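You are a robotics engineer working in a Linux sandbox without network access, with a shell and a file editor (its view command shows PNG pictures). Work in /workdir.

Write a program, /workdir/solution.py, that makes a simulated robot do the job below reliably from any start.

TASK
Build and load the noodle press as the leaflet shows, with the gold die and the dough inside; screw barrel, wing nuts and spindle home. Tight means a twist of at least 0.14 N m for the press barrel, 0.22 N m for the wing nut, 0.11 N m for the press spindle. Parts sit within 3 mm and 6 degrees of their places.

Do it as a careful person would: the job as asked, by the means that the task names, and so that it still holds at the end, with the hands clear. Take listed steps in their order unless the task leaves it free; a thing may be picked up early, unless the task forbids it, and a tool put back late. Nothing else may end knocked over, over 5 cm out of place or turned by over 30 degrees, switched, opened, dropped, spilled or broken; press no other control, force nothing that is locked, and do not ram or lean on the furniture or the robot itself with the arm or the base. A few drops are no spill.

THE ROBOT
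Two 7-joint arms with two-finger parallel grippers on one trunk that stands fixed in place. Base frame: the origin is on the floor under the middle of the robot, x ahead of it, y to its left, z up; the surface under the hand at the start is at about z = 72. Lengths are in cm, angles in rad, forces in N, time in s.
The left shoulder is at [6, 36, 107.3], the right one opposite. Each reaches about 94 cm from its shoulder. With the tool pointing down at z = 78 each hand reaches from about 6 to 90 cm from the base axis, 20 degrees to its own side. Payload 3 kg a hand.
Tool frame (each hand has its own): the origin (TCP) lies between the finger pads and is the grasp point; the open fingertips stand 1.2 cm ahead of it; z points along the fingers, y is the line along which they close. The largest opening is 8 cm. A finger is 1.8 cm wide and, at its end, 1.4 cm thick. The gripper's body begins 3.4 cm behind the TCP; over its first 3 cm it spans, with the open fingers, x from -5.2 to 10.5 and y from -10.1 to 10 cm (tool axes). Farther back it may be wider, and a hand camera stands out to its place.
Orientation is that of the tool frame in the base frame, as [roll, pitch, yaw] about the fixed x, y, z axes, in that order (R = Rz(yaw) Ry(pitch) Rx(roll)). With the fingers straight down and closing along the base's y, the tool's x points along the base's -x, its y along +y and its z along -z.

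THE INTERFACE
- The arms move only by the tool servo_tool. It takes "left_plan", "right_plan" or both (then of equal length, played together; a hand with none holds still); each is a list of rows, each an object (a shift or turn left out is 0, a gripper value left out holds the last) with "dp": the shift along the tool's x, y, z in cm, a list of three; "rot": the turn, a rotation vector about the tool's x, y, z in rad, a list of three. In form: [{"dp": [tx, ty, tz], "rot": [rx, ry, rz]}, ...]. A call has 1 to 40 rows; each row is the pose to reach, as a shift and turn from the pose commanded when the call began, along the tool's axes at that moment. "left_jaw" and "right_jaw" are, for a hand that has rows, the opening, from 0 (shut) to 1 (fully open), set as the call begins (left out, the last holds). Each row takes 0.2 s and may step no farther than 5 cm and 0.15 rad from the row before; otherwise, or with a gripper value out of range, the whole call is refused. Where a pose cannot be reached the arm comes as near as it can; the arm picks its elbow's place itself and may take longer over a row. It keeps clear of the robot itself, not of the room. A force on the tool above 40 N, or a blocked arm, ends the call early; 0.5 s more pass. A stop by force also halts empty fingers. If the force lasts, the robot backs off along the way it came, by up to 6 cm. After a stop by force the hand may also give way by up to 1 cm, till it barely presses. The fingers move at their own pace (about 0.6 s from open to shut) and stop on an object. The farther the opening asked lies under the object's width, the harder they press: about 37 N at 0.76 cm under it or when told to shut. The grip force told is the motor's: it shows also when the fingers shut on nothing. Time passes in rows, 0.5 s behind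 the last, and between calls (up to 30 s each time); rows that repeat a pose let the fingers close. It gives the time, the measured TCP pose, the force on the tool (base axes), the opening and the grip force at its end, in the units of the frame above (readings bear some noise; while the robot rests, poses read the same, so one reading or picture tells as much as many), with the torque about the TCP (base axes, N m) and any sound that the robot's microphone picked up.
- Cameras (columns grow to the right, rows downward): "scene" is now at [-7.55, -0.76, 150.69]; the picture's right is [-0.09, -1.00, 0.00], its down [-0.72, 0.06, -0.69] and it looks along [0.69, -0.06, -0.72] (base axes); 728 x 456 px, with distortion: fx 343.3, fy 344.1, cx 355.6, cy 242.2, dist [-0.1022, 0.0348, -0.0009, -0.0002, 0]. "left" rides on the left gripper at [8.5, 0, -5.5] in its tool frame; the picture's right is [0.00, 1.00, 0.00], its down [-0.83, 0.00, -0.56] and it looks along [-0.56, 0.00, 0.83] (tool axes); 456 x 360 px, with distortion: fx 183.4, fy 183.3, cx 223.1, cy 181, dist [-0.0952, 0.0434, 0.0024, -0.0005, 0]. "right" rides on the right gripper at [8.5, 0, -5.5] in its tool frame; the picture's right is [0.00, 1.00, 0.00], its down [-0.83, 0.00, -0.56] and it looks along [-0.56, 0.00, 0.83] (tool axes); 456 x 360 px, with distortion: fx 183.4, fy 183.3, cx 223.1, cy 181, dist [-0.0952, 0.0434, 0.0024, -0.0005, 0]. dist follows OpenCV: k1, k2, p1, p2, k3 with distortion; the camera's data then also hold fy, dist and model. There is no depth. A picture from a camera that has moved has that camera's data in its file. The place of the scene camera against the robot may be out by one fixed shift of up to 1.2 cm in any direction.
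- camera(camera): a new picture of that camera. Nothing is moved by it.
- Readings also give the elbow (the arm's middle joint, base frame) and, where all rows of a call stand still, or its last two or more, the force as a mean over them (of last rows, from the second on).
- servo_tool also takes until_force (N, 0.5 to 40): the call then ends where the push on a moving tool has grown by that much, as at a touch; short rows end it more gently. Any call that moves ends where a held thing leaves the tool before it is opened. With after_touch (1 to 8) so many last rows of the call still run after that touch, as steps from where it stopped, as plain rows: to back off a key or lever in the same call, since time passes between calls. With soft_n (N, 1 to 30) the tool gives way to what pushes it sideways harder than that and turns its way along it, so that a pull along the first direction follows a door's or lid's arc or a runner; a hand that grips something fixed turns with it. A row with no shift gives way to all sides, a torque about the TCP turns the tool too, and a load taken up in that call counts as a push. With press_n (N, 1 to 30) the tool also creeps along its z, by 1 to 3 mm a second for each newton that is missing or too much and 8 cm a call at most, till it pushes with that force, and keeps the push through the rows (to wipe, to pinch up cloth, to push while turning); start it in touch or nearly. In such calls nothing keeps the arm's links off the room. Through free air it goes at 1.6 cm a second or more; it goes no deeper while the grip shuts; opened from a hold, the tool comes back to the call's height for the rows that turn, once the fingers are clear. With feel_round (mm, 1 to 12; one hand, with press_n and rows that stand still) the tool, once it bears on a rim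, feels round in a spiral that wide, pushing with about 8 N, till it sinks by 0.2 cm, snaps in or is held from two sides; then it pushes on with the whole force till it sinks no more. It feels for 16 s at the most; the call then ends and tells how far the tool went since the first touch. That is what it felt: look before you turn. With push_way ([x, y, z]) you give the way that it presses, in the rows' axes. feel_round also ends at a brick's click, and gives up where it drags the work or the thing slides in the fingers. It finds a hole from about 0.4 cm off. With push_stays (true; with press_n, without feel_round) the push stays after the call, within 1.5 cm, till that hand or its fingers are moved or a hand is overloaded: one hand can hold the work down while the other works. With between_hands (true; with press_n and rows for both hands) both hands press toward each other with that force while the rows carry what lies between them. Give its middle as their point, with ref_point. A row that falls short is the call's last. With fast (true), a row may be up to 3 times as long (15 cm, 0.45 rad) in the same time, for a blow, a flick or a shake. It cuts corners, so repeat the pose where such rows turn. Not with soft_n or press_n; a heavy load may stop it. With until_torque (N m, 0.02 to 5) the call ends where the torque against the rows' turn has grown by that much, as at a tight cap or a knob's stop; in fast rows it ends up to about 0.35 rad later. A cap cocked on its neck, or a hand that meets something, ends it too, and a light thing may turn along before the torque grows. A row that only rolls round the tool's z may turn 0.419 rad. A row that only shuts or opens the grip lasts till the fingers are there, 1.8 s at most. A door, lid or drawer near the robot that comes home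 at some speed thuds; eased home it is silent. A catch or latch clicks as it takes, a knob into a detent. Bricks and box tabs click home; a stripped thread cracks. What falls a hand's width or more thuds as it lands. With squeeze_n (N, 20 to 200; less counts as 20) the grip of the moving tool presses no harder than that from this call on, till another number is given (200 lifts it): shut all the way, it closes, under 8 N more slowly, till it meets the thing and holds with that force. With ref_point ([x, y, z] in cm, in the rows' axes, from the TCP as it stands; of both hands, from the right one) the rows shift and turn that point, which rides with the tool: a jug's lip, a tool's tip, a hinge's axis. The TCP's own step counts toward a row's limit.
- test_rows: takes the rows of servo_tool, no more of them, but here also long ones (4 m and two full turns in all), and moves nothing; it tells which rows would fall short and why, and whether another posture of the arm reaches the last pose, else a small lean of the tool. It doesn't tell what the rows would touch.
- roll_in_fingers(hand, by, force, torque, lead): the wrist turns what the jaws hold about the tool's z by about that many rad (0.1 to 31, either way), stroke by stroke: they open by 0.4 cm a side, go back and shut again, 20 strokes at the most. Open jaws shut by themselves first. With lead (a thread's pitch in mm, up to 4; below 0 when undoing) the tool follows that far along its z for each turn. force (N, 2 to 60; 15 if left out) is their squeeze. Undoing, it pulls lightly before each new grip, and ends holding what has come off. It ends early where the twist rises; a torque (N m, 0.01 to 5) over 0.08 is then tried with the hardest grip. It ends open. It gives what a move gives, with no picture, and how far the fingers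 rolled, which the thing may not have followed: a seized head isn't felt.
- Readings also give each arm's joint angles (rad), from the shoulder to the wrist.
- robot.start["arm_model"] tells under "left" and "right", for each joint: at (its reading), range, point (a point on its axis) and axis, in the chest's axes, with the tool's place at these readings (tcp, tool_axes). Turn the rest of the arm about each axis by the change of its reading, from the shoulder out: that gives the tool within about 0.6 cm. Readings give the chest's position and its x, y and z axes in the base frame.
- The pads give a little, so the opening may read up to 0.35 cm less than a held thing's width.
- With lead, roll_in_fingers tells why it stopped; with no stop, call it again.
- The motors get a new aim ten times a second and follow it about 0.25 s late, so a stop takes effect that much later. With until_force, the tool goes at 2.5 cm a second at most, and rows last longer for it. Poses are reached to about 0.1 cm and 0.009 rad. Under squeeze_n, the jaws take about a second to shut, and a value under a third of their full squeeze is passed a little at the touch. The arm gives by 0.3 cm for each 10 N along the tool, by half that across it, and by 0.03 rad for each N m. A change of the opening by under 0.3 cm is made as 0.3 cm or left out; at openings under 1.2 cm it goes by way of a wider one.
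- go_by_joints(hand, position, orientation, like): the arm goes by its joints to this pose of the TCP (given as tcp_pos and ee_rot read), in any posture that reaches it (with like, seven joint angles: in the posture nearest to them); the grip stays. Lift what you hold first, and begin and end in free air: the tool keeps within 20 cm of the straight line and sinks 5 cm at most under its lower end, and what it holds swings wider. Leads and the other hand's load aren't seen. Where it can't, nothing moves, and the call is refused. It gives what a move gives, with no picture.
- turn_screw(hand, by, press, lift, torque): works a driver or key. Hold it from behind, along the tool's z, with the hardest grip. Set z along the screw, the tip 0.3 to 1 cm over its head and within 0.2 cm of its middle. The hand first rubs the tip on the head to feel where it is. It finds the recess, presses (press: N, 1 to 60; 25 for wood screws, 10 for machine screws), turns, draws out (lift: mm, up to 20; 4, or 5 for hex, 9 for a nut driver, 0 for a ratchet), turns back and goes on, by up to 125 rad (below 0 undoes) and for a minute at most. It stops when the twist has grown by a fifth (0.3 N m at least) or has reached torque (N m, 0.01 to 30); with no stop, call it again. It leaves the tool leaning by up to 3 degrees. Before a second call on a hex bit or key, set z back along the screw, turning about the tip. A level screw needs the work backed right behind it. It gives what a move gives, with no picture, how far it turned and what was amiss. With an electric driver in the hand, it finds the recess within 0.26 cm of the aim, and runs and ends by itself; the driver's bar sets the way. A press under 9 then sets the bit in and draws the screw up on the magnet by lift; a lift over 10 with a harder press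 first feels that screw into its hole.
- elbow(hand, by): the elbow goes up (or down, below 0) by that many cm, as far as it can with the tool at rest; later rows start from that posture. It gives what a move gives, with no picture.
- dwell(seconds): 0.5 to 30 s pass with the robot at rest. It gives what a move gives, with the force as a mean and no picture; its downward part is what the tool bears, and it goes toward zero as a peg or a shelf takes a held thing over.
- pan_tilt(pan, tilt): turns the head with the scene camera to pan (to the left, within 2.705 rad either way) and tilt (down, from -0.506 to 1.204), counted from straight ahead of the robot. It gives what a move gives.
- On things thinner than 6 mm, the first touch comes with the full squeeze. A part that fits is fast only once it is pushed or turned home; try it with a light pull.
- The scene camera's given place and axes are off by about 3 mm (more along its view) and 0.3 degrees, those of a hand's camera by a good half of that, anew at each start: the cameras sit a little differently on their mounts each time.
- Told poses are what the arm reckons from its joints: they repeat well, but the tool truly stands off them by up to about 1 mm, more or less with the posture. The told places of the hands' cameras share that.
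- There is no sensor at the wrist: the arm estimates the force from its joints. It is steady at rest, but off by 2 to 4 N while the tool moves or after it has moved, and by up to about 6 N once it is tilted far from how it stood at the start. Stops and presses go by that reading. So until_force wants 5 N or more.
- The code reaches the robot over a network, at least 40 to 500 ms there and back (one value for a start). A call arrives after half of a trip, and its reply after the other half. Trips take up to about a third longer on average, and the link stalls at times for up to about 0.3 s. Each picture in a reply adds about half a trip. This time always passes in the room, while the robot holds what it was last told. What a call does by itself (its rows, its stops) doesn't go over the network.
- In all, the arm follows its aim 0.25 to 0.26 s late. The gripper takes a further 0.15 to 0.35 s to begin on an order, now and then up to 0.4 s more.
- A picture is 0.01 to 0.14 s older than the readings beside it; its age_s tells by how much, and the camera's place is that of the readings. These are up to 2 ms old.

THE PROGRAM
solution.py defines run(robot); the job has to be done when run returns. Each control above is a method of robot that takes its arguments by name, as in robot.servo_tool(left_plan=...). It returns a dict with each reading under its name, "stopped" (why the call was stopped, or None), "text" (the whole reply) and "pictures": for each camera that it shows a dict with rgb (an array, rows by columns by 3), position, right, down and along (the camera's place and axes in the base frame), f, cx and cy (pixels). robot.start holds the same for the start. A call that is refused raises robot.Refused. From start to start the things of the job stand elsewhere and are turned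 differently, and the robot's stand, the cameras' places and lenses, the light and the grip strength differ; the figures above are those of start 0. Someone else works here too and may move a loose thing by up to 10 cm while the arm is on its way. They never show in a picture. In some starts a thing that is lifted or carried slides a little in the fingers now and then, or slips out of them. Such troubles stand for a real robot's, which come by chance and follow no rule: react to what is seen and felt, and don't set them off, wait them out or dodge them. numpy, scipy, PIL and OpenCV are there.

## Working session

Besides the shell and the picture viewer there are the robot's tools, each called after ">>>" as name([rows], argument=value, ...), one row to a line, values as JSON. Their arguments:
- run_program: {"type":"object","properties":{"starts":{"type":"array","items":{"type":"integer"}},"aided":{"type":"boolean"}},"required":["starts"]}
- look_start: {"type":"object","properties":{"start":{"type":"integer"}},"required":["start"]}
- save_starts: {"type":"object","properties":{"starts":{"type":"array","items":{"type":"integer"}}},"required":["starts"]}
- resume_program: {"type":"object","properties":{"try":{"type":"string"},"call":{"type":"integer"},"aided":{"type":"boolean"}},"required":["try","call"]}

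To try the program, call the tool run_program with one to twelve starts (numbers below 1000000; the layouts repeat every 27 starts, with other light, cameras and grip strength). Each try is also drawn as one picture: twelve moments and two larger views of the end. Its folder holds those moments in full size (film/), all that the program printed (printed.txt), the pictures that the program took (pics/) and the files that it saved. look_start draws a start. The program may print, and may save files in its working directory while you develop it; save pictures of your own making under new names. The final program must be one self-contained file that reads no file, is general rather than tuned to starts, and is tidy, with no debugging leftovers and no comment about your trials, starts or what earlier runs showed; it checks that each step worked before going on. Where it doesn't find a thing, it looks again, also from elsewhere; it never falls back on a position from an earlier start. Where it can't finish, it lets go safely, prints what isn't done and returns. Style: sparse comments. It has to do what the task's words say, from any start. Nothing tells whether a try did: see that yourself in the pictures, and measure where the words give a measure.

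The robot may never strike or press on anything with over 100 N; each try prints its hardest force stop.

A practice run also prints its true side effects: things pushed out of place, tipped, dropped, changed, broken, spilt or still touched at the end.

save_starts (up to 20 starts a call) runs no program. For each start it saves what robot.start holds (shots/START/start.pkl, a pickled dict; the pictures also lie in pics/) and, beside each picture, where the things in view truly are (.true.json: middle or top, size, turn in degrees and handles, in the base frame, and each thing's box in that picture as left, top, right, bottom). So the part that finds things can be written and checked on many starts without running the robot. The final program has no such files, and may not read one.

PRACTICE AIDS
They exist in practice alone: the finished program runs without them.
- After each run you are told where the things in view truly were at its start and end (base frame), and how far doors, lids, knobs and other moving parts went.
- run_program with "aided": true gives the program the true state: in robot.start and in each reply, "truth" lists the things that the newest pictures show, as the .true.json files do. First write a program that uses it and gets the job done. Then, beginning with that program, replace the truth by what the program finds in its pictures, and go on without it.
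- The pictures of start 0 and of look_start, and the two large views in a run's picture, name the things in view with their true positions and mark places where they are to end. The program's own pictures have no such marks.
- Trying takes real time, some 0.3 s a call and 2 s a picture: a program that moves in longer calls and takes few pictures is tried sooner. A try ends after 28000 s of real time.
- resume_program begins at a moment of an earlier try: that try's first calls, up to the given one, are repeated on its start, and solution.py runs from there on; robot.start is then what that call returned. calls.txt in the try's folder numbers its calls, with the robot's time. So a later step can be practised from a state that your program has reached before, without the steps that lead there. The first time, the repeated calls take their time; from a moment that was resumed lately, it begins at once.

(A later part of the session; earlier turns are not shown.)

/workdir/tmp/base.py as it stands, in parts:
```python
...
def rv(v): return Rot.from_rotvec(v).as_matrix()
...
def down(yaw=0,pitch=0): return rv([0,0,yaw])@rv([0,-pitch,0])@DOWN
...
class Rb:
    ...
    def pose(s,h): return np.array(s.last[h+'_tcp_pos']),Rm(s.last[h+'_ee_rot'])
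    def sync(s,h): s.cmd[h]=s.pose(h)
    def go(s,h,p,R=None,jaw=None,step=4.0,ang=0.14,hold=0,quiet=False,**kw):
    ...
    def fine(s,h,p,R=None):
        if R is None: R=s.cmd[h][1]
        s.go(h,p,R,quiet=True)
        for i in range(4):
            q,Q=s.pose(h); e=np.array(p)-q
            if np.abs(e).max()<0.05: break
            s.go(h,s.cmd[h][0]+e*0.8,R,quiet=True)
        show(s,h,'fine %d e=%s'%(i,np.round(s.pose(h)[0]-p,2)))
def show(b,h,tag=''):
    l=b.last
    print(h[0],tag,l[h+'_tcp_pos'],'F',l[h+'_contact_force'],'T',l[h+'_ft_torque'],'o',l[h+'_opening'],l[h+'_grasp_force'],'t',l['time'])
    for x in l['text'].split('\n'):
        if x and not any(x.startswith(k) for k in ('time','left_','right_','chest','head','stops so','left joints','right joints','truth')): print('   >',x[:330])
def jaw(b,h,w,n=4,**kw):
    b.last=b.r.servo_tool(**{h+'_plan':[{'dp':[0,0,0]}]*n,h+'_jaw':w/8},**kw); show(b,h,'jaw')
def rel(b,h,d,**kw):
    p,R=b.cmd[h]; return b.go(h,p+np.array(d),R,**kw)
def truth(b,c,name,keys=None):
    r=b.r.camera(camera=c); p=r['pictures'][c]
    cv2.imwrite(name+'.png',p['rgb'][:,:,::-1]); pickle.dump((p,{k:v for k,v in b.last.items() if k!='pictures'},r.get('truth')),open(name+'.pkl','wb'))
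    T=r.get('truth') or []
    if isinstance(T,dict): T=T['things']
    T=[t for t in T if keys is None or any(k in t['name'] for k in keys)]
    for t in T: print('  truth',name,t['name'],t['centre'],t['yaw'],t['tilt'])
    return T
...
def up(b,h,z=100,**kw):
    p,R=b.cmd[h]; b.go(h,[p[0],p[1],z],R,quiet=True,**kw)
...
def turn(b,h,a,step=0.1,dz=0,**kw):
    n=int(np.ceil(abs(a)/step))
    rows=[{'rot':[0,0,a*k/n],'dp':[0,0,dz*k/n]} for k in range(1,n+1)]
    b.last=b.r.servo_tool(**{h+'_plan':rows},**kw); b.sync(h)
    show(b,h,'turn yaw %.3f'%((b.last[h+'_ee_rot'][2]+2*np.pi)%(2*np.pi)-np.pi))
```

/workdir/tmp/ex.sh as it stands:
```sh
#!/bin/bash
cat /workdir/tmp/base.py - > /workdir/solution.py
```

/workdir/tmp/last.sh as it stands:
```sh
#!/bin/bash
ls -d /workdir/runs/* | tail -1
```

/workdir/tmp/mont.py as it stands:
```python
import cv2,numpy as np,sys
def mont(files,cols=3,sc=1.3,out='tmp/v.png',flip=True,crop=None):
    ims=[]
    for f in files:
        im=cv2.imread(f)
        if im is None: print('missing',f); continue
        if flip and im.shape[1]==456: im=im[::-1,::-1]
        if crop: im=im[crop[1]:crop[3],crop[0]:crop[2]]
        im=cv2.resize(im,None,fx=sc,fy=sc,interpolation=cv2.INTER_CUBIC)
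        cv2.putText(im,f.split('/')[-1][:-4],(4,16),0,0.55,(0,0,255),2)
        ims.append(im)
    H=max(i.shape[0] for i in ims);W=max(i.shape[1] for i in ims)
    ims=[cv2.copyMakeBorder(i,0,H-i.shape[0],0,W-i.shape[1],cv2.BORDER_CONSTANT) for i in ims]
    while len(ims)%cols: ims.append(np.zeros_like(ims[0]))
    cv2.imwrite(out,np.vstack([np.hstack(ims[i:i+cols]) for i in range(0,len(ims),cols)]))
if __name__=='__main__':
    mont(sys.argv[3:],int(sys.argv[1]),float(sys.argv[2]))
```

View /workdir/tmp/v.png

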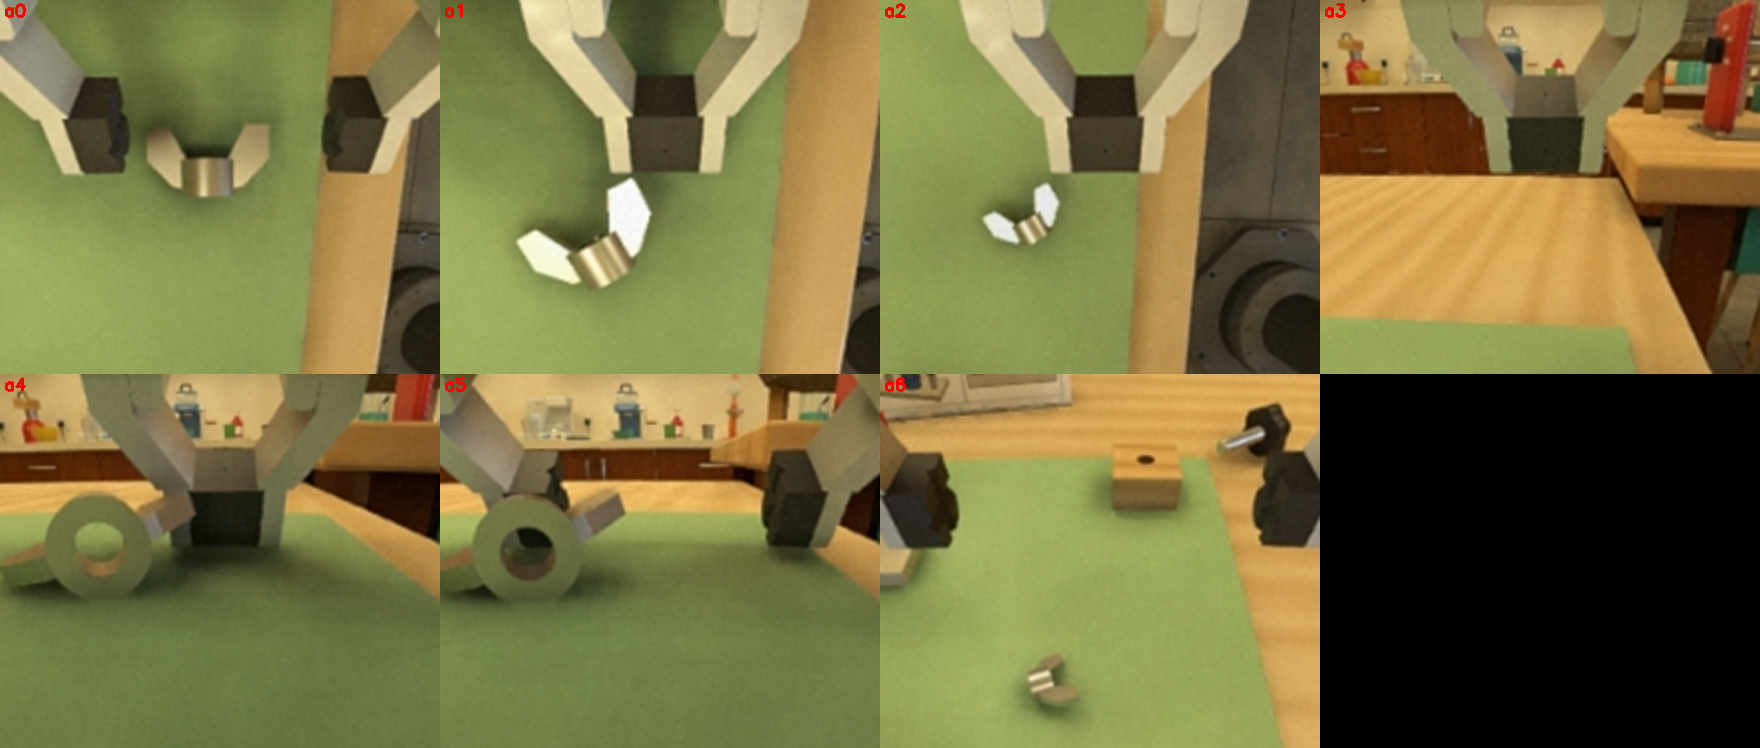

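```bash
cd /workdir; tmp/ex.sh <<'E'
def J(b,h): print('    q',b.last[h+'_joint angles'],b.last[h+'_elbow'])
def nut(b,h,name):
    r=b.r.camera(camera=h); p=r['pictures'][h]
    cv2.imwrite(name+'.png',p['rgb'][:,:,::-1]); pickle.dump((p,{k:v for k,v in b.last.items() if k!='pictures'},r.get('truth')),open(name+'.pkl','wb'))
    T=r.get('truth'); T=T['things'] if isinstance(T,dict) else T
    t=[t for t in T if 'wing' in t['name'] and t['centre'][1]<-15][0]
    return t
def run(robot):
    b=Rb(robot); h='right'; L='left'; ez=np.array([0,0,1.])
    k=0
    for tl,off in [(0,0),(45,0),(45,0.3),(45,-0.3),(45,0.6),(45,-0.6),(-25,0),(-25,0.4),(-25,-0.4)]:
        k+=1
        t=nut(b,h,'s%d'%k); c=np.array(t['centre']); y=np.radians(t['yaw'])
        if abs(t['tilt']-90)>5: print('not lying',t); break
        w=np.array([np.cos(y),np.sin(y),0]); u=np.array([np.sin(y),-np.cos(y),0])
        R0=down(y-np.pi/2 if tl>=0 else y+np.pi/2); a=np.radians(abs(tl))
        R=rv(w*a)@R0
        low=(0.9*np.cos(a)-1.25*np.sin(a)) if tl else 0
        g=c+(0.55-low+off)*u; g[2]=72.6+1.25*np.cos(a)+0.9*np.sin(a)
        b.go(h,g+[0,0,10],R0,jaw=5.0,quiet=True)
        b.go(h,g+[0,0,6],R,quiet=True)
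        b.fine(h,g+[0,0,1.8])
        b.go(h,g-[0,0,0.4],step=0.15,until_force=6); print('  touch',np.round(b.pose(h)[0]-g,2)); jaw(b,h,0,squeeze_n=20)
        up(b,h,80); t2=nut(b,h,'h%d'%k); p,Q=b.pose(h)
        print('RESULT',tl,off,'open',b.last[h+'_opening'],'yaw',t['yaw'],t2['yaw'],'tilt',t2['tilt'],'ftz',t2['foot_top_z'],'rel',np.round((np.array(t2['centre'])-p)@np.array([w,u,ez]).T,2))
        if b.last[h+'_opening']>1:
            Rn=rv(ez*(0-y))@R
            b.go(h,[62,-31,80],Rn,quiet=True); b.go(h,[62,-31,g[2]+0.1],quiet=True)
        jaw(b,h,5.0); up(b,h,84); b.go(h,[62,-31,86],down(0),quiet=True)
E
```

```text
(no output)
```

>>> resume_program(try="019_start43", call=339, aided=true)

```text
start 43: the program ran to its end; ended at 742 s after 124 calls; force stops 1, the hardest at 40 N; side effects: noodle dough broken; picture: runs/021_start43/film.png
truly, at the start (base frame, cm): press bridge middle [82.0, 13.5, 74.6], turned -90.0 degrees; round-hole die middle [64.0, 9.0, 73.1], turned -90.0 degrees; noodle cup middle [64.8, -37.9, 74.4], turned -3.0 degrees; noodle dough roll middle [67.9, -16.2, 74.2], turned 104.0 degrees; piston middle [74.8, -32.7, 74.1], turned -163.0 degrees; press yoke middle [73.0, 13.5, 74.4], turned -90.0 degrees; press barrel middle [80.1, -39.4, 75.5], turned -177.0 degrees; wing nut middle [69.3, 7.1, 73.4], turned -88.0 degrees; wing nut middle [69.3, -23.4, 73.4], turned 53.0 degrees; press spindle middle [88.8, -43.4, 73.9], turned 33.0 degrees; ribbon die middle [64.0, 17.0, 73.1], turned -90.0 degrees; noodle press kit board middle [73.0, -8.0, 73.7], turned -90.0 degrees; press stand middle [77.5, -8.0, 81.7], turned -90.0 degrees
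truly, at the end (base frame, cm): press bridge middle [77.6, -7.9, 80.0], turned -91.0 degrees; noodle cup middle [77.7, -8.0, 75.4], turned -3.0 degrees; piston middle [77.6, -7.9, 85.9], turned -73.0 degrees; press yoke middle [77.7, -7.9, 88.8], turned -90.0 degrees; press barrel middle [77.6, -7.9, 83.1], turned -178.0 degrees; wing nut middle [69.3, 7.4, 73.4], turned -88.0 degrees; wing nut middle [62.1, -31.0, 73.4], turned 0.0 degrees; press spindle middle [88.8, -43.4, 73.9], turned 33.0 degrees; noodle press kit board middle [73.0, -8.0, 73.7], turned -90.0 degrees; ribbon die middle [64.0, 17.0, 73.1], turned -90.0 degrees; press stand middle [77.6, -8.0, 81.7], turned -90.0 degrees
 [-1.0, -1.0, 1.7] T [-0.12, -0.21, -0.35] o 4.96 0.1 t 670.9
r fine 0 e=[0.01 0.   0.04] [62.12, -31.06, 75.95] F [-1.5, -0.4, 0.4] T [-0.04, -0.18, -0.16] o 4.96 0.0 t 682.0
r go e=[0.07 0.01 0.38] [ 0.002 -0.002  0.002] [62.18, -31.05, 74.09] F [-0.7, -0.5, -0.4] T [0.06, -0.04, -0.11] o 4.96 0.1 t 685.9
   > stopped in row 15 (right hand): the force on the tool changed by as much as was asked; the commanded pose now lies on the row's line, as far along as the tool got
  touch [ 0.07  0.01 -0.02]
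r jaw [62.08, -31.05, 74.09] F [-1.9, -1.7, 1.6] T [0.34, -0.09, -0.31] o 3.64 18.8 t 688.8
RESULT -25 0 open 3.64 yaw 2.0 3.0 tilt 90 ftz [78.0, 80.7] rel [ 0.07 -0.25 -0.59]
r go e=[-0.07  0.02 -0.09] [ 0.002 -0.001  0.003] [61.93, -30.98, 74.12] F [-0.9, -1.1, 0.4] T [0.05, -0.08, -0.2] o 3.64 18.9 t 692.2
   > stopped in row 2 (right hand): the force on the tool passed its limit at 40 N (the readings are from after the stop); the commanded pose is now the measured one
r jaw [61.91, -30.97, 74.13] F [-1.0, -1.2, 0.9] T [0.05, -0.07, -0.22] o 5.04 0.1 t 693.8
r fine 0 e=[-0.    0.03 -0.03] [62.01, -31.33, 75.88] F [-0.8, -0.3, 1.0] T [0.0, 0.13, -0.35] o 5.04 0.2 t 703.8
r go e=[-0.03  0.01  0.37] [0.005 0.002 0.   ] [61.98, -31.35, 74.08] F [-1.5, 0.2, 1.0] T [-0.18, -0.2, -0.26] o 5.04 0.2 t 707.5
   > stopped in row 15 (right hand): the force on the tool changed by as much as was asked; the commanded pose now lies on the row's line, as far along as the tool got
  touch [-0.03  0.01 -0.03]
r jaw [61.98, -31.35, 74.08] F [-1.2, -0.2, 0.8] T [-0.15, -0.18, -0.23] o 3.62 18.6 t 709.7
RESULT -25 0.4 open 3.62 yaw 1.0 1.0 tilt 90 ftz [77.9, 80.7] rel [ 0.07 -0.6  -0.62]
r jaw [61.99, -30.99, 74.22] F [-1.8, -1.4, 1.3] T [0.06, -0.28, -0.18] o 5.02 0.0 t 714.5
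r fine 3 e=[ 0.    0.03 -0.01] [62.0, -30.13, 75.9] F [0.4, -0.5, -0.1] T [0.09, -0.04, -0.18] o 5.02 0.0 t 726.9
r go e=[-0.02 -0.04  0.37] [-0.003  0.001 -0.001] [61.98, -30.2, 74.08] F [-1.4, -1.5, 1.1] T [-0.07, -0.18, -0.21] o 5.02 0.0 t 730.5
   > stopped in row 15 (right hand): the force on the tool changed by as much as was asked; the commanded pose now lies on the row's line, as far along as the tool got
  touch [-0.02 -0.04 -0.03]
r jaw [61.99, -30.16, 74.08] F [-1.5, -1.2, 1.6] T [0.05, -0.21, -0.2] o 3.62 18.9 t 732.6
RESULT -25 -0.4 open 3.62 yaw 0.0 0.0 tilt 90 ftz [77.9, 80.7] rel [ 0.09  0.09 -0.65]
r jaw [61.97, -30.93, 74.18] F [-0.3, -0.1, -0.2] T [-0.06, -0.02, -0.03] o 5.02 0.0 t 737.5
```

```bash
cd /workdir; d=$(tmp/last.sh); cat $d/printed.txt | grep  'RESULT\|touch\|not\|reach\|Err'; tail -1 $d/calls.txt; python3 - <<E
import sys; sys.path.insert(0,'tmp')
from mont import mont
mont(['$d/h%d.png'%n for n in range(1,10)],5,2.2,crop=(150,60,310,200))
E
```

```text
  touch [-0.02 -0.01 -0.06]
RESULT 0 0 open 3.62 yaw 3.0 3.0 tilt 90 ftz [78.3, 81.0] rel [ 0.09 -0.62 -0.36]
  touch [ 0.02  0.01 -0.06]
RESULT 45 0 open 3.64 yaw 1.0 2.0 tilt 90 ftz [78.0, 80.8] rel [ 0.1  -0.77 -0.56]
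  touch [ 0.05 -0.06 -0.05]
RESULT 45 0.3 open 3.66 yaw 1.0 2.0 tilt 90 ftz [78.1, 80.8] rel [ 0.11 -1.09 -0.55]
  touch [-0.01  0.01 -0.07]
RESULT 45 -0.3 open 3.66 yaw 1.0 2.0 tilt 90 ftz [78.1, 80.8] rel [ 0.08 -0.45 -0.46]
  touch [-0.02 -0.   -0.06]
RESULT 45 0.6 open 3.64 yaw 1.0 2.0 tilt 90 ftz [78.0, 80.7] rel [ 0.05 -1.29 -0.51]
  touch [ 0.01  0.05 -0.07]
RESULT 45 -0.6 open 3.64 yaw 1.0 2.0 tilt 90 ftz [78.1, 80.8] rel [ 0.06 -0.17 -0.52]
  touch [ 0.07  0.01 -0.02]
RESULT -25 0 open 3.64 yaw 2.0 3.0 tilt 90 ftz [78.0, 80.7] rel [ 0.07 -0.25 -0.59]
  touch [-0.03  0.01 -0.03]
RESULT -25 0.4 open 3.62 yaw 1.0 1.0 tilt 90 ftz [77.9, 80.7] rel [ 0.07 -0.6  -0.62]
  touch [-0.02 -0.04 -0.03]
RESULT -25 -0.4 open 3.62 yaw 0.0 0.0 tilt 90 ftz [77.9, 80.7] rel [ 0.09  0.09 -0.65]
463 741.8 s servo_tool
```

View /workdir/tmp/v.png

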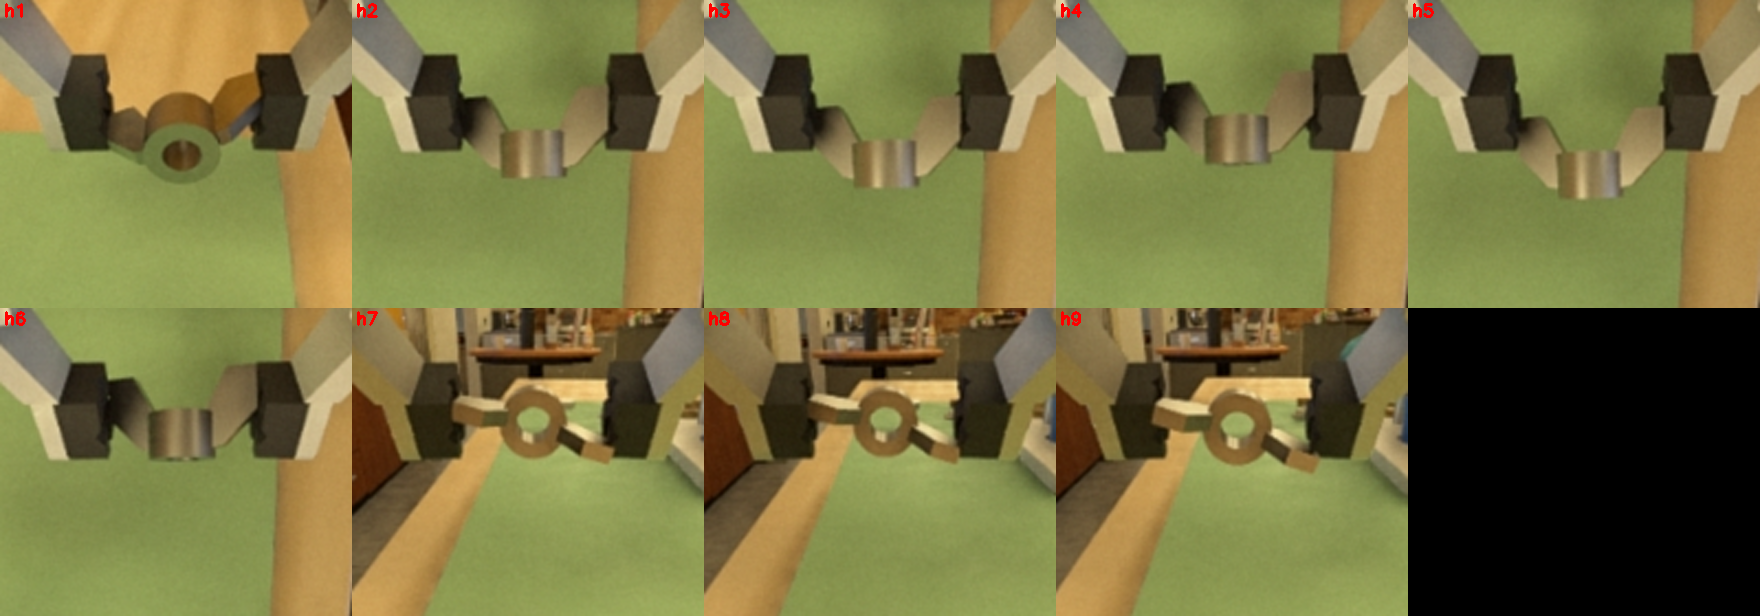

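```bash
cd /workdir; cat >> tmp/base.py <<'E'
def J(b,h): print('    q',b.last[h+'_joint angles'],b.last[h+'_elbow'])
def one(b,h,name,key,near,cam=None):
    r=b.r.camera(camera=cam or h); p=r['pictures'][cam or h]
    cv2.imwrite(name+'.png',p['rgb'][:,:,::-1]); pickle.dump((p,{k:v for k,v in b.last.items() if k!='pictures'},r.get('truth')),open(name+'.pkl','wb'))
    T=r.get('truth'); T=T['things'] if isinstance(T,dict) else T
    t=min([t for t in T if key in t['name']],key=lambda t:np.linalg.norm(np.array(t['centre'])-near))
    print('  truth',name,key,t['centre'],t['yaw'],t['tilt'],t['foot_top_z'])
    return t
E
tmp/ex.sh <<'E'
def run(robot):
    b=Rb(robot); h='right'; L='left'; ez=np.array([0,0,1.]); N=np.array([62,-31,73])
    t=one(b,h,'s0','wing',N); c=np.array(t['centre']); y=np.radians(t['yaw'])
    w=np.array([np.cos(y),np.sin(y),0]); u=np.array([np.sin(y),-np.cos(y),0])
    R0=down(y-np.pi/2); a=np.radians(47)
    R=rv(w*a)@R0
    g=c+(0.8)*u; g[2]=72.6+1.25*np.cos(a)+0.9*np.sin(a)
    b.go(h,g+[0,0,10],R0,jaw=5.0,quiet=True)
    b.go(h,g+[0,0,6],R,quiet=True)
    b.fine(h,g+[0,0,1.8])
    b.go(h,g-[0,0,0.4],step=0.15,until_force=6); jaw(b,h,0,squeeze_n=20)
    up(b,h,82)
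    R2=rv(-w*np.radians(29))@R0
    b.go(h,[62,-31,82],R2); one(b,h,'a3','wing',N)
    b.go(h,[62,-31,75.6],quiet=True); rel(b,h,[0,0,-1.6],step=0.1,until_force=5)
    one(b,h,'a4','wing',N)
    jaw(b,h,5.2); one(b,h,'a5','wing',N); up(b,h,82)
    b.go(h,[62,-31,84],down(0)); t=one(b,h,'a6','wing',N); c=np.array(t['centre']); y=np.radians((t['yaw']+90)%180-90)
    b.fine(h,[c[0],c[1],77],down(y+np.pi/2)); b.fine(h,[c[0],c[1],74.5]); jaw(b,h,0,squeeze_n=200); one(b,h,'a7','wing',N)
    up(b,h,98); b.go(h,[77.6,-15,98],down(3.3)); J(b,h)
    S=np.array([77.6,-15,92])
    b.fine(h,[77.6,-15,93.6]); t=one(b,h,'a8','wing',S); truth(b,h,'a8',['stand','yoke'])
E
```

```text
(no output)
```

>>> resume_program(try="019_start43", call=339, aided=true)

```text
start 43: the program ran to its end; ended at 588 s after 30 calls; force stops 0; side effects: noodle dough broken; noodle nut2 is still touched; picture: runs/022_start43/film.png
truly, at the start (base frame, cm): press bridge middle [82.0, 13.5, 74.6], turned -90.0 degrees; round-hole die middle [64.0, 9.0, 73.1], turned -90.0 degrees; noodle cup middle [64.8, -37.9, 74.4], turned -3.0 degrees; noodle dough roll middle [67.9, -16.2, 74.2], turned 104.0 degrees; piston middle [74.8, -32.7, 74.1], turned -163.0 degrees; press yoke middle [73.0, 13.5, 74.4], turned -90.0 degrees; press barrel middle [80.1, -39.4, 75.5], turned -177.0 degrees; wing nut middle [69.3, 7.1, 73.4], turned -88.0 degrees; wing nut middle [69.3, -23.4, 73.4], turned 53.0 degrees; press spindle middle [88.8, -43.4, 73.9], turned 33.0 degrees; ribbon die middle [64.0, 17.0, 73.1], turned -90.0 degrees; noodle press kit board middle [73.0, -8.0, 73.7], turned -90.0 degrees; press stand middle [77.5, -8.0, 81.7], turned -90.0 degrees
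truly, at the end (base frame, cm): press bridge middle [77.6, -7.9, 80.0], turned -91.0 degrees; noodle cup middle [77.7, -8.0, 75.4], turned -3.0 degrees; piston middle [77.6, -7.9, 85.9], turned -73.0 degrees; press yoke middle [77.6, -7.9, 88.8], turned -90.0 degrees; press barrel middle [77.6, -7.9, 83.1], turned -178.0 degrees; wing nut middle [69.3, 7.4, 73.4], turned -88.0 degrees; wing nut middle [77.6, -15.1, 92.8], turned 99.0 degrees; press spindle middle [88.8, -43.4, 73.9], turned 33.0 degrees; press stand middle [77.6, -8.0, 81.7], turned -90.0 degrees; noodle press kit board middle [73.0, -8.0, 73.7], turned -90.0 degrees; ribbon die middle [64.0, 17.0, 73.1], turned -90.0 degrees; noodle press leaflet middle [105.9, -5.2, 85.3], turned -82.0 degrees
  truth s0 wing [62.2, -31.3, 73.4] 3.0 90 [72.0, 74.8]
r fine 2 e=[-0.01 -0.03  0.01] [62.23, -32.13, 75.92] F [-1.7, -0.8, 1.2] T [0.03, -0.22, -0.49] o 4.96 0.0 t 554.4
r go e=[0.04 0.03 0.34] [0.004 0.003 0.002] [62.28, -32.07, 74.05] F [-0.4, -1.7, 1.6] T [-0.01, -0.21, -0.38] o 4.96 0.1 t 558.1
   > stopped in row 15 (right hand): the force on the tool changed by as much as was asked; the commanded pose now lies on the row's line, as far along as the tool got
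r jaw [62.28, -32.07, 74.06] F [-0.4, -1.7, 1.3] T [-0.02, -0.18, -0.38] o 3.62 19.1 t 560.2
r go e=[-0.04  0.04 -0.03] [-0.002 -0.005 -0.006] [61.96, -30.96, 81.97] F [-0.2, -1.8, -2.4] T [0.04, -0.14, -0.26] o 3.62 18.7 t 563.8
  truth a3 wing [62.1, -31.4, 81.0] -16.0 14 [79.6, 82.4]
r go e=[-0.02  0.    0.78] [-0.002 -0.003 -0.005] [61.98, -31.0, 74.78] F [0.2, -1.8, -1.9] T [0.03, 0.07, -0.17] o 3.62 19.1 t 567.8
   > stopped in row 11 (right hand): the force on the tool changed by as much as was asked; the commanded pose now lies on the row's line, as far along as the tool got
  truth a4 wing [62.1, -31.5, 73.8] -16.0 14 [72.4, 75.2]
r jaw [61.98, -31.0, 74.78] F [0.2, -1.9, -1.9] T [0.02, 0.05, -0.18] o 5.22 0.0 t 569.7
  truth a5 wing [62.0, -31.1, 73.6] -16.0 0 [72.6, 74.7]
r go e=[0.04 0.07 0.05] [ 0.002 -0.002  0.009] [62.04, -30.93, 84.05] F [0.1, -0.7, -0.6] T [0.18, -0.04, -0.1] o 5.22 0.0 t 573.9
  truth a6 wing [62.0, -31.1, 73.6] -16.0 0 [72.6, 74.7]
r fine 2 e=[ 0.    0.01 -0.04] [62.0, -31.09, 76.96] F [1.1, -1.1, -0.5] T [-0.01, 0.05, -0.24] o 5.22 0.1 t 578.5
r fine 0 e=[0.   0.03 0.05] [62.0, -31.07, 74.55] F [-0.7, -0.9, -0.3] T [-0.12, -0.19, -0.13] o 5.22 0.1 t 579.3
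r jaw [61.99, -31.1, 74.51] F [-0.6, -2.2, -0.3] T [0.07, -0.08, -0.21] o 3.74 24.8 t 581.3
  truth a7 wing [62.1, -31.1, 73.7] -16.0 0 [72.6, 74.7]
r go e=[-0.05  0.01  0.  ] [-0.     0.004 -0.004] [77.55, -14.99, 98.0] F [-0.7, 0.4, -0.9] T [-0.09, -0.14, -0.22] o 3.74 25.3 t 586.9
    q [-0.007, 0.773, 0.443, 1.22, -0.325, 1.222, -2.859] [33.41, -32.69, 124.69]
r fine 0 e=[-0.05  0.04 -0.02] [77.55, -14.96, 93.58] F [-1.4, -0.9, -2.1] T [-0.02, 0.0, -0.15] o 3.74 24.9 t 588.0
  truth a8 wing [77.6, -15.1, 92.7] 99.0 0 [91.7, 93.8]
  truth a8 press yoke [77.6, -7.9, 88.8] -90.0 0
  truth a8 press stand [77.6, -8.0, 81.7] -90.0 0
```

```bash
cd /workdir; d=$(tmp/last.sh); cat $d/printed.txt; tail -1 $d/calls.txt; python3 - <<E
import sys; sys.path.insert(0,'tmp')
from mont import mont
mont(['$d/a%d.png'%n for n in range(3,9)],3,2.4,crop=(130,60,330,260))
E
```

```text
  truth s0 wing [62.2, -31.3, 73.4] 3.0 90 [72.0, 74.8]
r fine 2 e=[-0.01 -0.03  0.01] [62.23, -32.13, 75.92] F [-1.7, -0.8, 1.2] T [0.03, -0.22, -0.49] o 4.96 0.0 t 554.4
r go e=[0.04 0.03 0.34] [0.004 0.003 0.002] [62.28, -32.07, 74.05] F [-0.4, -1.7, 1.6] T [-0.01, -0.21, -0.38] o 4.96 0.1 t 558.1
   > stopped in row 15 (right hand): the force on the tool changed by as much as was asked; the commanded pose now lies on the row's line, as far along as the tool got
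r jaw [62.28, -32.07, 74.06] F [-0.4, -1.7, 1.3] T [-0.02, -0.18, -0.38] o 3.62 19.1 t 560.2
r go e=[-0.04  0.04 -0.03] [-0.002 -0.005 -0.006] [61.96, -30.96, 81.97] F [-0.2, -1.8, -2.4] T [0.04, -0.14, -0.26] o 3.62 18.7 t 563.8
  truth a3 wing [62.1, -31.4, 81.0] -16.0 14 [79.6, 82.4]
r go e=[-0.02  0.    0.78] [-0.002 -0.003 -0.005] [61.98, -31.0, 74.78] F [0.2, -1.8, -1.9] T [0.03, 0.07, -0.17] o 3.62 19.1 t 567.8
   > stopped in row 11 (right hand): the force on the tool changed by as much as was asked; the commanded pose now lies on the row's line, as far along as the tool got
  truth a4 wing [62.1, -31.5, 73.8] -16.0 14 [72.4, 75.2]
r jaw [61.98, -31.0, 74.78] F [0.2, -1.9, -1.9] T [0.02, 0.05, -0.18] o 5.22 0.0 t 569.7
  truth a5 wing [62.0, -31.1, 73.6] -16.0 0 [72.6, 74.7]
r go e=[0.04 0.07 0.05] [ 0.002 -0.002  0.009] [62.04, -30.93, 84.05] F [0.1, -0.7, -0.6] T [0.18, -0.04, -0.1] o 5.22 0.0 t 573.9
  truth a6 wing [62.0, -31.1, 73.6] -16.0 0 [72.6, 74.7]
r fine 2 e=[ 0.    0.01 -0.04] [62.0, -31.09, 76.96] F [1.1, -1.1, -0.5] T [-0.01, 0.05, -0.24] o 5.22 0.1 t 578.5
r fine 0 e=[0.   0.03 0.05] [62.0, -31.07, 74.55] F [-0.7, -0.9, -0.3] T [-0.12, -0.19, -0.13] o 5.22 0.1 t 579.3
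r jaw [61.99, -31.1, 74.51] F [-0.6, -2.2, -0.3] T [0.07, -0.08, -0.21] o 3.74 24.8 t 581.3
  truth a7 wing [62.1, -31.1, 73.7] -16.0 0 [72.6, 74.7]
r go e=[-0.05  0.01  0.  ] [-0.     0.004 -0.004] [77.55, -14.99, 98.0] F [-0.7, 0.4, -0.9] T [-0.09, -0.14, -0.22] o 3.74 25.3 t 586.9
    q [-0.007, 0.773, 0.443, 1.22, -0.325, 1.222, -2.859] [33.41, -32.69, 124.69]
r fine 0 e=[-0.05  0.04 -0.02] [77.55, -14.96, 93.58] F [-1.4, -0.9, -2.1] T [-0.02, 0.0, -0.15] o 3.74 24.9 t 588.0
  truth a8 wing [77.6, -15.1, 92.7] 99.0 0 [91.7, 93.8]
  truth a8 press yoke [77.6, -7.9, 88.8] -90.0 0
  truth a8 press stand [77.6, -8.0, 81.7] -90.0 0
369 588.2 s camera
```

View /workdir/tmp/v.png

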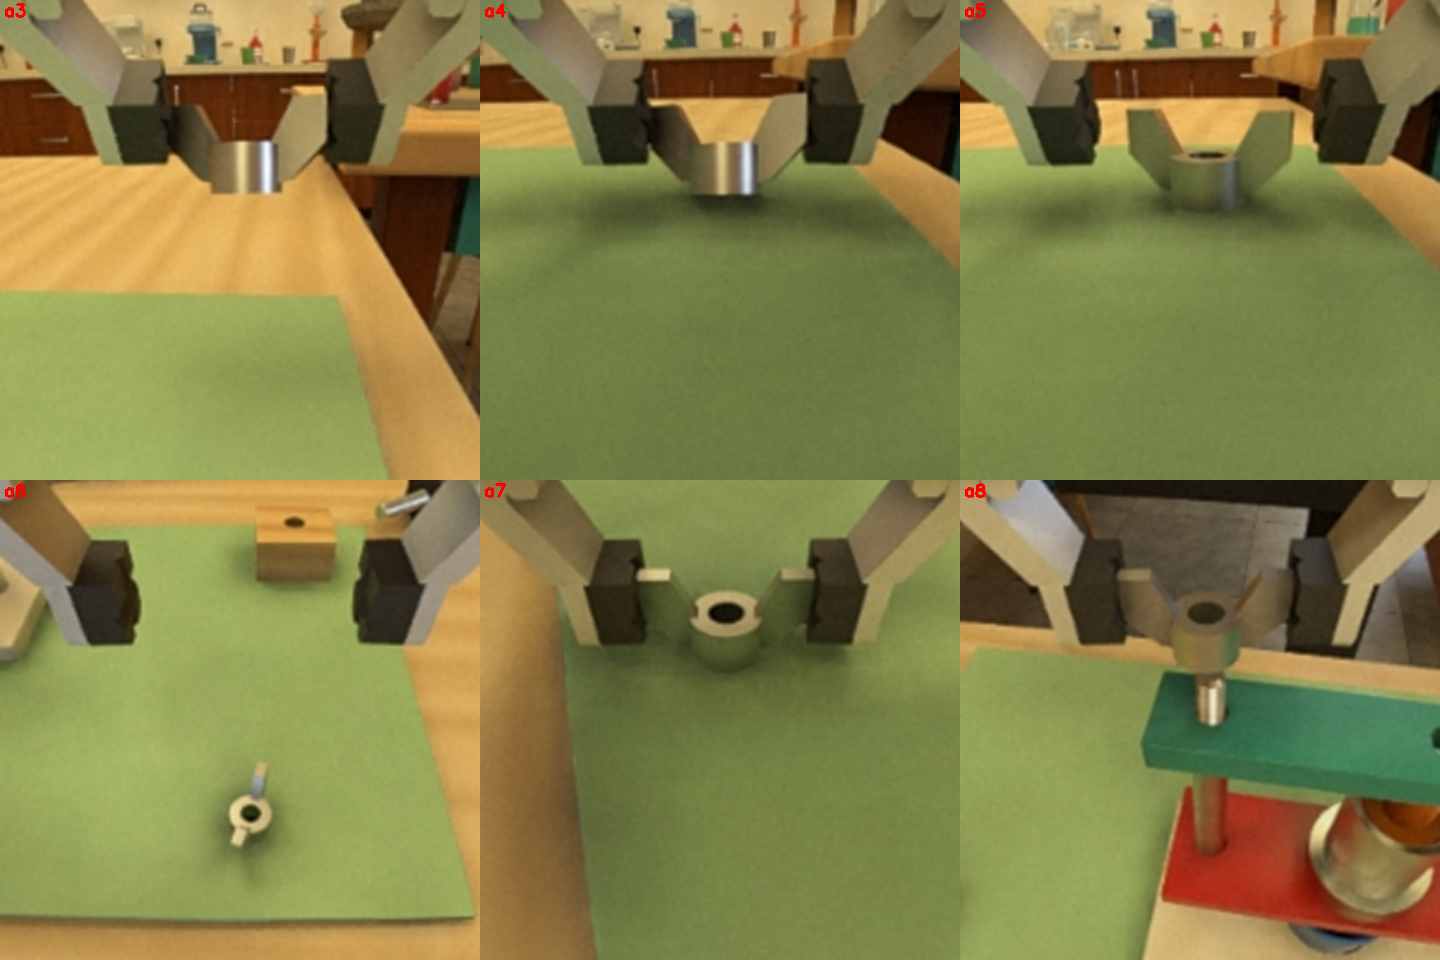

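```bash
cd /workdir; tmp/ex.sh <<'E'
def run(robot):
    b=Rb(robot); h='right'; S=np.array([77.6,-15,92])
    for dx,dy in [(0,0),(0,0.1),(0,0.2),(0,0.3),(0,0.45),(0,-0.1),(0,-0.2),(0.1,0.1),(0.2,0.1),(0.3,0.1),(-0.1,0.1),(-0.2,0.1),(-0.3,0.1)]:
        b.fine(h,[77.55+dx,-15+dy,93.2])
        rel(b,h,[0,0,-1.2],step=0.08,until_force=6)
        t=one(b,h,'a','wing',S)
        print('RESULT',dx,dy,b.pose(h)[0],b.last[h+'_contact_force'],t['centre'],t['tilt'])
        rel(b,h,[0,0,0.9],step=0.3)
E
```

```text
(no output)
```

>>> resume_program(try="022_start43", call=369, aided=true)

```text
start 43: the program ran to its end; ended at 671 s after 64 calls; force stops 0; side effects: noodle dough broken; noodle nut2 is still touched; picture: runs/023_start43/film.png
truly, at the start (base frame, cm): press bridge middle [82.0, 13.5, 74.6], turned -90.0 degrees; round-hole die middle [64.0, 9.0, 73.1], turned -90.0 degrees; noodle cup middle [64.8, -37.9, 74.4], turned -3.0 degrees; noodle dough roll middle [67.9, -16.2, 74.2], turned 104.0 degrees; piston middle [74.8, -32.7, 74.1], turned -163.0 degrees; press yoke middle [73.0, 13.5, 74.4], turned -90.0 degrees; press barrel middle [80.1, -39.4, 75.5], turned -177.0 degrees; wing nut middle [69.3, 7.1, 73.4], turned -88.0 degrees; wing nut middle [69.3, -23.4, 73.4], turned 53.0 degrees; press spindle middle [88.8, -43.4, 73.9], turned 33.0 degrees; ribbon die middle [64.0, 17.0, 73.1], turned -90.0 degrees; noodle press kit board middle [73.0, -8.0, 73.7], turned -90.0 degrees; press stand middle [77.5, -8.0, 81.7], turned -90.0 degrees
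truly, at the end (base frame, cm): press bridge middle [77.6, -8.0, 80.0], turned -91.0 degrees; noodle cup middle [77.7, -8.1, 75.4], turned -3.0 degrees; piston middle [77.6, -7.9, 85.9], turned -74.0 degrees; press yoke middle [77.6, -8.0, 88.8], turned -91.0 degrees; press barrel middle [77.6, -8.0, 83.1], turned -178.0 degrees; wing nut middle [69.3, 7.4, 73.4], turned -88.0 degrees; wing nut middle [77.3, -15.0, 92.8], turned 99.0 degrees; press spindle middle [88.8, -43.4, 73.9], turned 33.0 degrees; press stand middle [77.6, -8.0, 81.7], turned -90.0 degrees; noodle press kit board middle [73.0, -8.0, 73.7], turned -90.0 degrees; ribbon die middle [64.0, 17.0, 73.1], turned -90.0 degrees; noodle press leaflet middle [105.9, -5.2, 85.3], turned -82.0 degrees
02  0.02] [77.83, -14.88, 93.22] F [-1.5, -0.3, 0.0] T [0.01, -0.06, -0.13] o 3.74 25.0 t 647.6
r go e=[-0.04  0.01  0.81] [0. 0. 0.] [77.81, -14.89, 92.81] F [-1.4, 0.7, 1.1] T [-0.18, -0.04, 0.19] o 3.74 25.0 t 650.3
   > stopped in row 11 (right hand): the force on the tool changed by as much as was asked; the commanded pose now lies on the row's line, as far along as the tool got
  truth a wing [77.9, -15.0, 91.9] 99.0 0 [90.9, 93.0]
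RESULT 0.3 0.1 [ 77.81 -14.89  92.81] [-1.4, 0.7, 1.1] [77.9, -15.0, 91.9] 0
r go e=[ 0.02  0.01 -0.03] [0. 0. 0.] [77.83, -14.88, 93.68] F [-1.4, -1.6, -2.2] T [0.16, -0.03, -0.05] o 3.74 25.3 t 651.9
r fine 0 e=[-0.02 -0.01 -0.02] [77.43, -14.91, 93.18] F [-1.0, -1.1, 0.3] T [0.12, 0.09, -0.18] o 3.74 24.9 t 652.7
r go e=[0.04 0.01 0.1 ] [0. 0. 0.] [77.49, -14.89, 92.1] F [-1.7, -1.1, 2.3] T [0.14, -0.16, -0.16] o 3.74 25.2 t 656.5
  truth a wing [77.5, -15.0, 91.2] 99.0 0 [90.2, 92.3]
RESULT -0.1 0.1 [ 77.49 -14.89  92.1 ] [-1.7, -1.1, 2.3] [77.5, -15.0, 91.2] 0
r go e=[ 0.05  0.   -0.02] [0. 0. 0.] [77.5, -14.9, 92.88] F [-1.6, 0.1, -1.5] T [-0.08, -0.19, -0.17] o 3.74 24.9 t 658.1
r fine 0 e=[ 0.04  0.   -0.05] [77.39, -14.9, 93.15] F [-0.2, -1.3, -1.3] T [0.1, -0.08, -0.11] o 3.74 25.0 t 658.9
r go e=[0.13 0.   0.13] [ 0.    -0.001 -0.   ] [77.48, -14.9, 92.13] F [0.2, -0.4, -0.6] T [0.28, -0.01, -0.25] o 3.74 25.2 t 662.9
   > stopped in row 16 (right hand): the force on the tool changed by as much as was asked; the commanded pose now lies on the row's line, as far along as the tool got
  truth a wing [77.5, -15.0, 91.2] 99.0 0 [90.2, 92.3]
RESULT -0.2 0.1 [ 77.48 -14.9   92.13] [0.2, -0.4, -0.6] [77.5, -15.0, 91.2] 0
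r go e=[-0.08  0.01  0.02] [-0.     0.001  0.   ] [77.4, -14.89, 93.05] F [-0.1, 0.2, -1.4] T [-0.09, -0.03, -0.01] o 3.74 25.2 t 664.5
r fine 2 e=[0.02 0.01 0.  ] [77.27, -14.89, 93.2] F [-1.4, -1.2, -2.1] T [0.07, -0.13, -0.14] o 3.74 24.7 t 667.0
r go e=[-0.09 -0.02  0.88] [-0.     0.001  0.   ] [77.27, -14.88, 92.86] F [-0.3, -1.3, -0.2] T [0.14, -0.06, -0.18] o 3.74 24.9 t 669.7
   > stopped in row 10 (right hand): the force on the tool changed by as much as was asked; the commanded pose now lies on the row's line, as far along as the tool got
  truth a wing [77.3, -15.0, 91.9] 99.0 0 [90.9, 93.0]
RESULT -0.3 0.1 [ 77.27 -14.88  92.86] [-0.3, -1.3, -0.2] [77.3, -15.0, 91.9] 0
r go e=[-0.02 -0.02 -0.02] [0. 0. 0.] [77.25, -14.9, 93.74] F [-2.0, -0.5, -2.7] T [0.0, -0.21, -0.11] o 3.74 24.8 t 671.2
```

```bash
cd /workdir; d=$(tmp/last.sh); grep 'RESULT\|heard\|limit\|left the' $d/printed.txt; tail -1 $d/calls.txt
```

```text
RESULT 0 0 [ 77.57 -14.88  92.08] [1.3, 3.4, 0.9] [77.6, -15.0, 91.2] 0
RESULT 0 0.1 [ 77.54 -14.89  92.06] [0.1, -0.3, -2.2] [77.6, -15.0, 91.2] 0
RESULT 0 0.2 [ 77.51 -14.89  92.1 ] [-2.2, -1.3, 1.8] [77.6, -15.0, 91.2] 0
RESULT 0 0.3 [ 77.56 -14.69  92.82] [-0.2, -1.3, -0.3] [77.6, -14.8, 91.9] 0
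RESULT 0 0.45 [ 77.58 -14.57  92.82] [-0.2, -1.4, 0.4] [77.6, -14.7, 91.9] 0
RESULT 0 -0.1 [ 77.59 -15.13  92.82] [-0.7, -1.4, -1.0] [77.6, -15.2, 91.9] 0
RESULT 0 -0.2 [ 77.53 -15.23  92.82] [-0.2, -0.9, -0.3] [77.6, -15.3, 91.9] 0
RESULT 0.1 0.1 [ 77.61 -14.89  92.75] [-1.5, -1.3, 0.3] [77.7, -15.0, 91.9] 0
RESULT 0.2 0.1 [ 77.74 -14.87  92.81] [-0.8, -0.2, 0.6] [77.8, -15.0, 91.9] 0
RESULT 0.3 0.1 [ 77.81 -14.89  92.81] [-1.4, 0.7, 1.1] [77.9, -15.0, 91.9] 0
RESULT -0.1 0.1 [ 77.49 -14.89  92.1 ] [-1.7, -1.1, 2.3] [77.5, -15.0, 91.2] 0
RESULT -0.2 0.1 [ 77.48 -14.9   92.13] [0.2, -0.4, -0.6] [77.5, -15.0, 91.2] 0
RESULT -0.3 0.1 [ 77.27 -14.88  92.86] [-0.3, -1.3, -0.2] [77.3, -15.0, 91.9] 0
433 671.2 s servo_tool
```

```bash
cd /workdir; tmp/ex.sh <<'E'
def run(robot):
    b=Rb(robot); h='right'; S=np.array([77.6,-15,92])
    for dx,dy in [(0.25,0.1),(-0.2,0.35),(0,-0.25)]:
        b.fine(h,[77.55+dx,-15+dy,93.2])
        rel(b,h,[0,0,-1.2],step=0.08,until_force=6)
        b.last=robot.servo_tool(right_plan=[{'dp':[0,0,0]}]*3,press_n=8,feel_round=5); b.sync(h); show(b,h,'feel')
        t=one(b,h,'a','wing',S); truth(b,h,'a',['stand'])
        if dy>-0.2: rel(b,h,[0,0,1.3],step=0.3)
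    c=b.pose(h)[0]
    for k in range(22):
        turn(b,h,np.pi,step=0.3,dz=0.0625,until_torque=0.35)
        t=one(b,h,'a','wing',S)
        if b.last['stopped']: break
        jaw(b,h,5.0,n=2); p=b.pose(h)[0]
        b.go(h,[c[0],c[1],p[2]],b.cmd[h][1]@rv([0,0,-1.57]),ang=0.4,quiet=True)
        b.go(h,[c[0],c[1],p[2]],down(3.3),ang=0.4,quiet=True)
        jaw(b,h,0,n=3)
    for j in range(8):
        turn(b,h,0.02)
    one(b,h,'a','wing',S)
E
```

```text
(no output)
```

>>> resume_program(try="022_start43", call=369, aided=true)

```text
start 43: the program ran to its end; ended at 760 s after 109 calls; force stops 0; side effects: noodle dough broken; noodle nut2 is still touched; picture: runs/024_start43/film.png
truly, at the start (base frame, cm): press bridge middle [82.0, 13.5, 74.6], turned -90.0 degrees; round-hole die middle [64.0, 9.0, 73.1], turned -90.0 degrees; noodle cup middle [64.8, -37.9, 74.4], turned -3.0 degrees; noodle dough roll middle [67.9, -16.2, 74.2], turned 104.0 degrees; piston middle [74.8, -32.7, 74.1], turned -163.0 degrees; press yoke middle [73.0, 13.5, 74.4], turned -90.0 degrees; press barrel middle [80.1, -39.4, 75.5], turned -177.0 degrees; wing nut middle [69.3, 7.1, 73.4], turned -88.0 degrees; wing nut middle [69.3, -23.4, 73.4], turned 53.0 degrees; press spindle middle [88.8, -43.4, 73.9], turned 33.0 degrees; ribbon die middle [64.0, 17.0, 73.1], turned -90.0 degrees; noodle press kit board middle [73.0, -8.0, 73.7], turned -90.0 degrees; press stand middle [77.5, -8.0, 81.7], turned -90.0 degrees
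truly, at the end (base frame, cm): press bridge middle [77.6, -8.1, 80.0], turned -91.0 degrees; noodle cup middle [77.7, -8.2, 75.4], turned -3.0 degrees; piston middle [77.6, -8.1, 85.9], turned -75.0 degrees; press yoke middle [77.6, -8.1, 88.8], turned -90.0 degrees; press barrel middle [77.6, -8.1, 83.1], turned -178.0 degrees; wing nut middle [69.3, 7.4, 73.4], turned -88.0 degrees; wing nut middle [77.6, -15.2, 90.4], turned 12.0 degrees; press spindle middle [88.8, -43.4, 73.9], turned 33.0 degrees; press stand middle [77.6, -8.2, 81.7], turned -90.0 degrees; noodle press kit board middle [73.0, -8.0, 73.7], turned -90.0 degrees; ribbon die middle [64.0, 17.0, 73.1], turned -90.0 degrees; noodle press leaflet middle [105.9, -5.2, 85.3], turned -82.0 degrees
 712.0
r turn yaw 0.157 [77.59, -14.86, 91.33] F [7.7, 1.6, -2.6] T [0.3, 0.11, -0.26] o 3.76 24.8 t 714.8
  truth a wing [77.4, -15.0, 90.7] 97.0 1 [89.6, 91.7]
r jaw [77.58, -14.88, 91.34] F [-0.4, -1.9, -1.7] T [0.19, 0.03, -0.22] o 5.04 0.0 t 716.8
r jaw [77.48, -14.89, 91.29] F [-0.6, -2.5, -1.4] T [0.15, -0.11, -0.23] o 3.74 25.1 t 721.3
r turn yaw 0.161 [77.64, -14.89, 91.22] F [4.5, 0.0, -0.7] T [0.46, -0.31, -0.17] o 3.74 24.8 t 725.3
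  truth a wing [77.6, -15.0, 90.5] -83.0 0 [89.5, 91.6]
r jaw [77.73, -14.89, 91.22] F [-0.4, -0.8, -1.9] T [0.23, -0.18, -0.13] o 5.04 0.0 t 727.5
r jaw [77.42, -14.91, 91.22] F [-1.8, 0.1, -2.3] T [-0.06, -0.23, 0.14] o 3.74 24.9 t 732.5
r turn yaw 0.157 [77.6, -14.91, 91.18] F [7.5, 1.0, 0.0] T [-0.01, 0.06, -0.18] o 3.74 25.3 t 735.3
  truth a wing [77.5, -15.0, 90.5] 96.0 0 [89.4, 91.6]
r jaw [77.74, -14.91, 91.15] F [0.6, -1.4, -1.1] T [0.14, 0.06, -0.09] o 5.04 0.1 t 737.8
r jaw [77.4, -14.95, 91.12] F [-2.2, -1.8, -1.1] T [-0.05, -0.35, 0.03] o 3.74 25.0 t 742.7
r turn yaw 0.159 [77.52, -15.09, 91.06] F [0.9, -5.1, -1.7] T [0.14, 0.06, -0.04] o 1.56 24.8 t 745.9
  truth a wing [77.6, -15.2, 90.4] 20.0 0 [89.4, 91.5]
r jaw [77.42, -14.88, 91.06] F [0.6, -1.8, -1.3] T [0.08, 0.12, 0.1] o 4.96 0.0 t 747.5
r jaw [77.59, -15.08, 91.03] F [-1.0, -6.9, -1.6] T [0.08, -0.06, -0.36] o 1.6 25.1 t 752.2
r turn yaw 2.922 [77.63, -15.11, 91.02] F [-0.1, -0.9, -1.7] T [0.09, 0.26, -0.06] o 1.52 25.1 t 753.3
   > stopped in row 3 (right hand): the torque grew by the amount asked; the commanded pose is now the measured one
  truth a wing [77.6, -15.2, 90.4] 13.0 0 [89.4, 91.5]
r turn yaw 2.905 [77.63, -15.12, 91.02] F [1.3, -2.1, -1.8] T [0.25, 0.3, -0.07] o 1.54 24.6 t 754.3
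r turn yaw 2.882 [77.63, -15.12, 91.02] F [0.7, -1.2, 0.1] T [0.12, 0.15, -0.13] o 1.54 25.2 t 755.1
r turn yaw 2.863 [77.62, -15.12, 91.02] F [-0.5, -1.7, -1.3] T [0.1, 0.28, -0.14] o 1.56 24.8 t 755.9
r turn yaw 2.841 [77.61, -15.12, 91.02] F [-1.2, -1.8, -1.0] T [0.31, -0.02, -0.01] o 1.56 24.9 t 756.7
r turn yaw 2.822 [77.6, -15.11, 91.02] F [1.6, -1.5, -1.3] T [0.16, 0.27, -0.03] o 1.58 25.1 t 757.5
r turn yaw 2.805 [77.6, -15.11, 91.02] F [-4.3, -1.9, 1.0] T [0.09, 0.11, 0.1] o 1.6 25.0 t 758.4
r turn yaw 2.784 [77.59, -15.1, 91.02] F [-4.5, -1.2, -0.6] T [0.05, -0.07, 0.08] o 1.6 24.9 t 759.2
r turn yaw 2.769 [77.58, -15.1, 91.02] F [-5.2, -2.0, -0.5] T [0.11, -0.13, 0.23] o 1.6 25.0 t 760.0
  truth a wing [77.6, -15.2, 90.4] 12.0 0 [89.4, 91.5]
```

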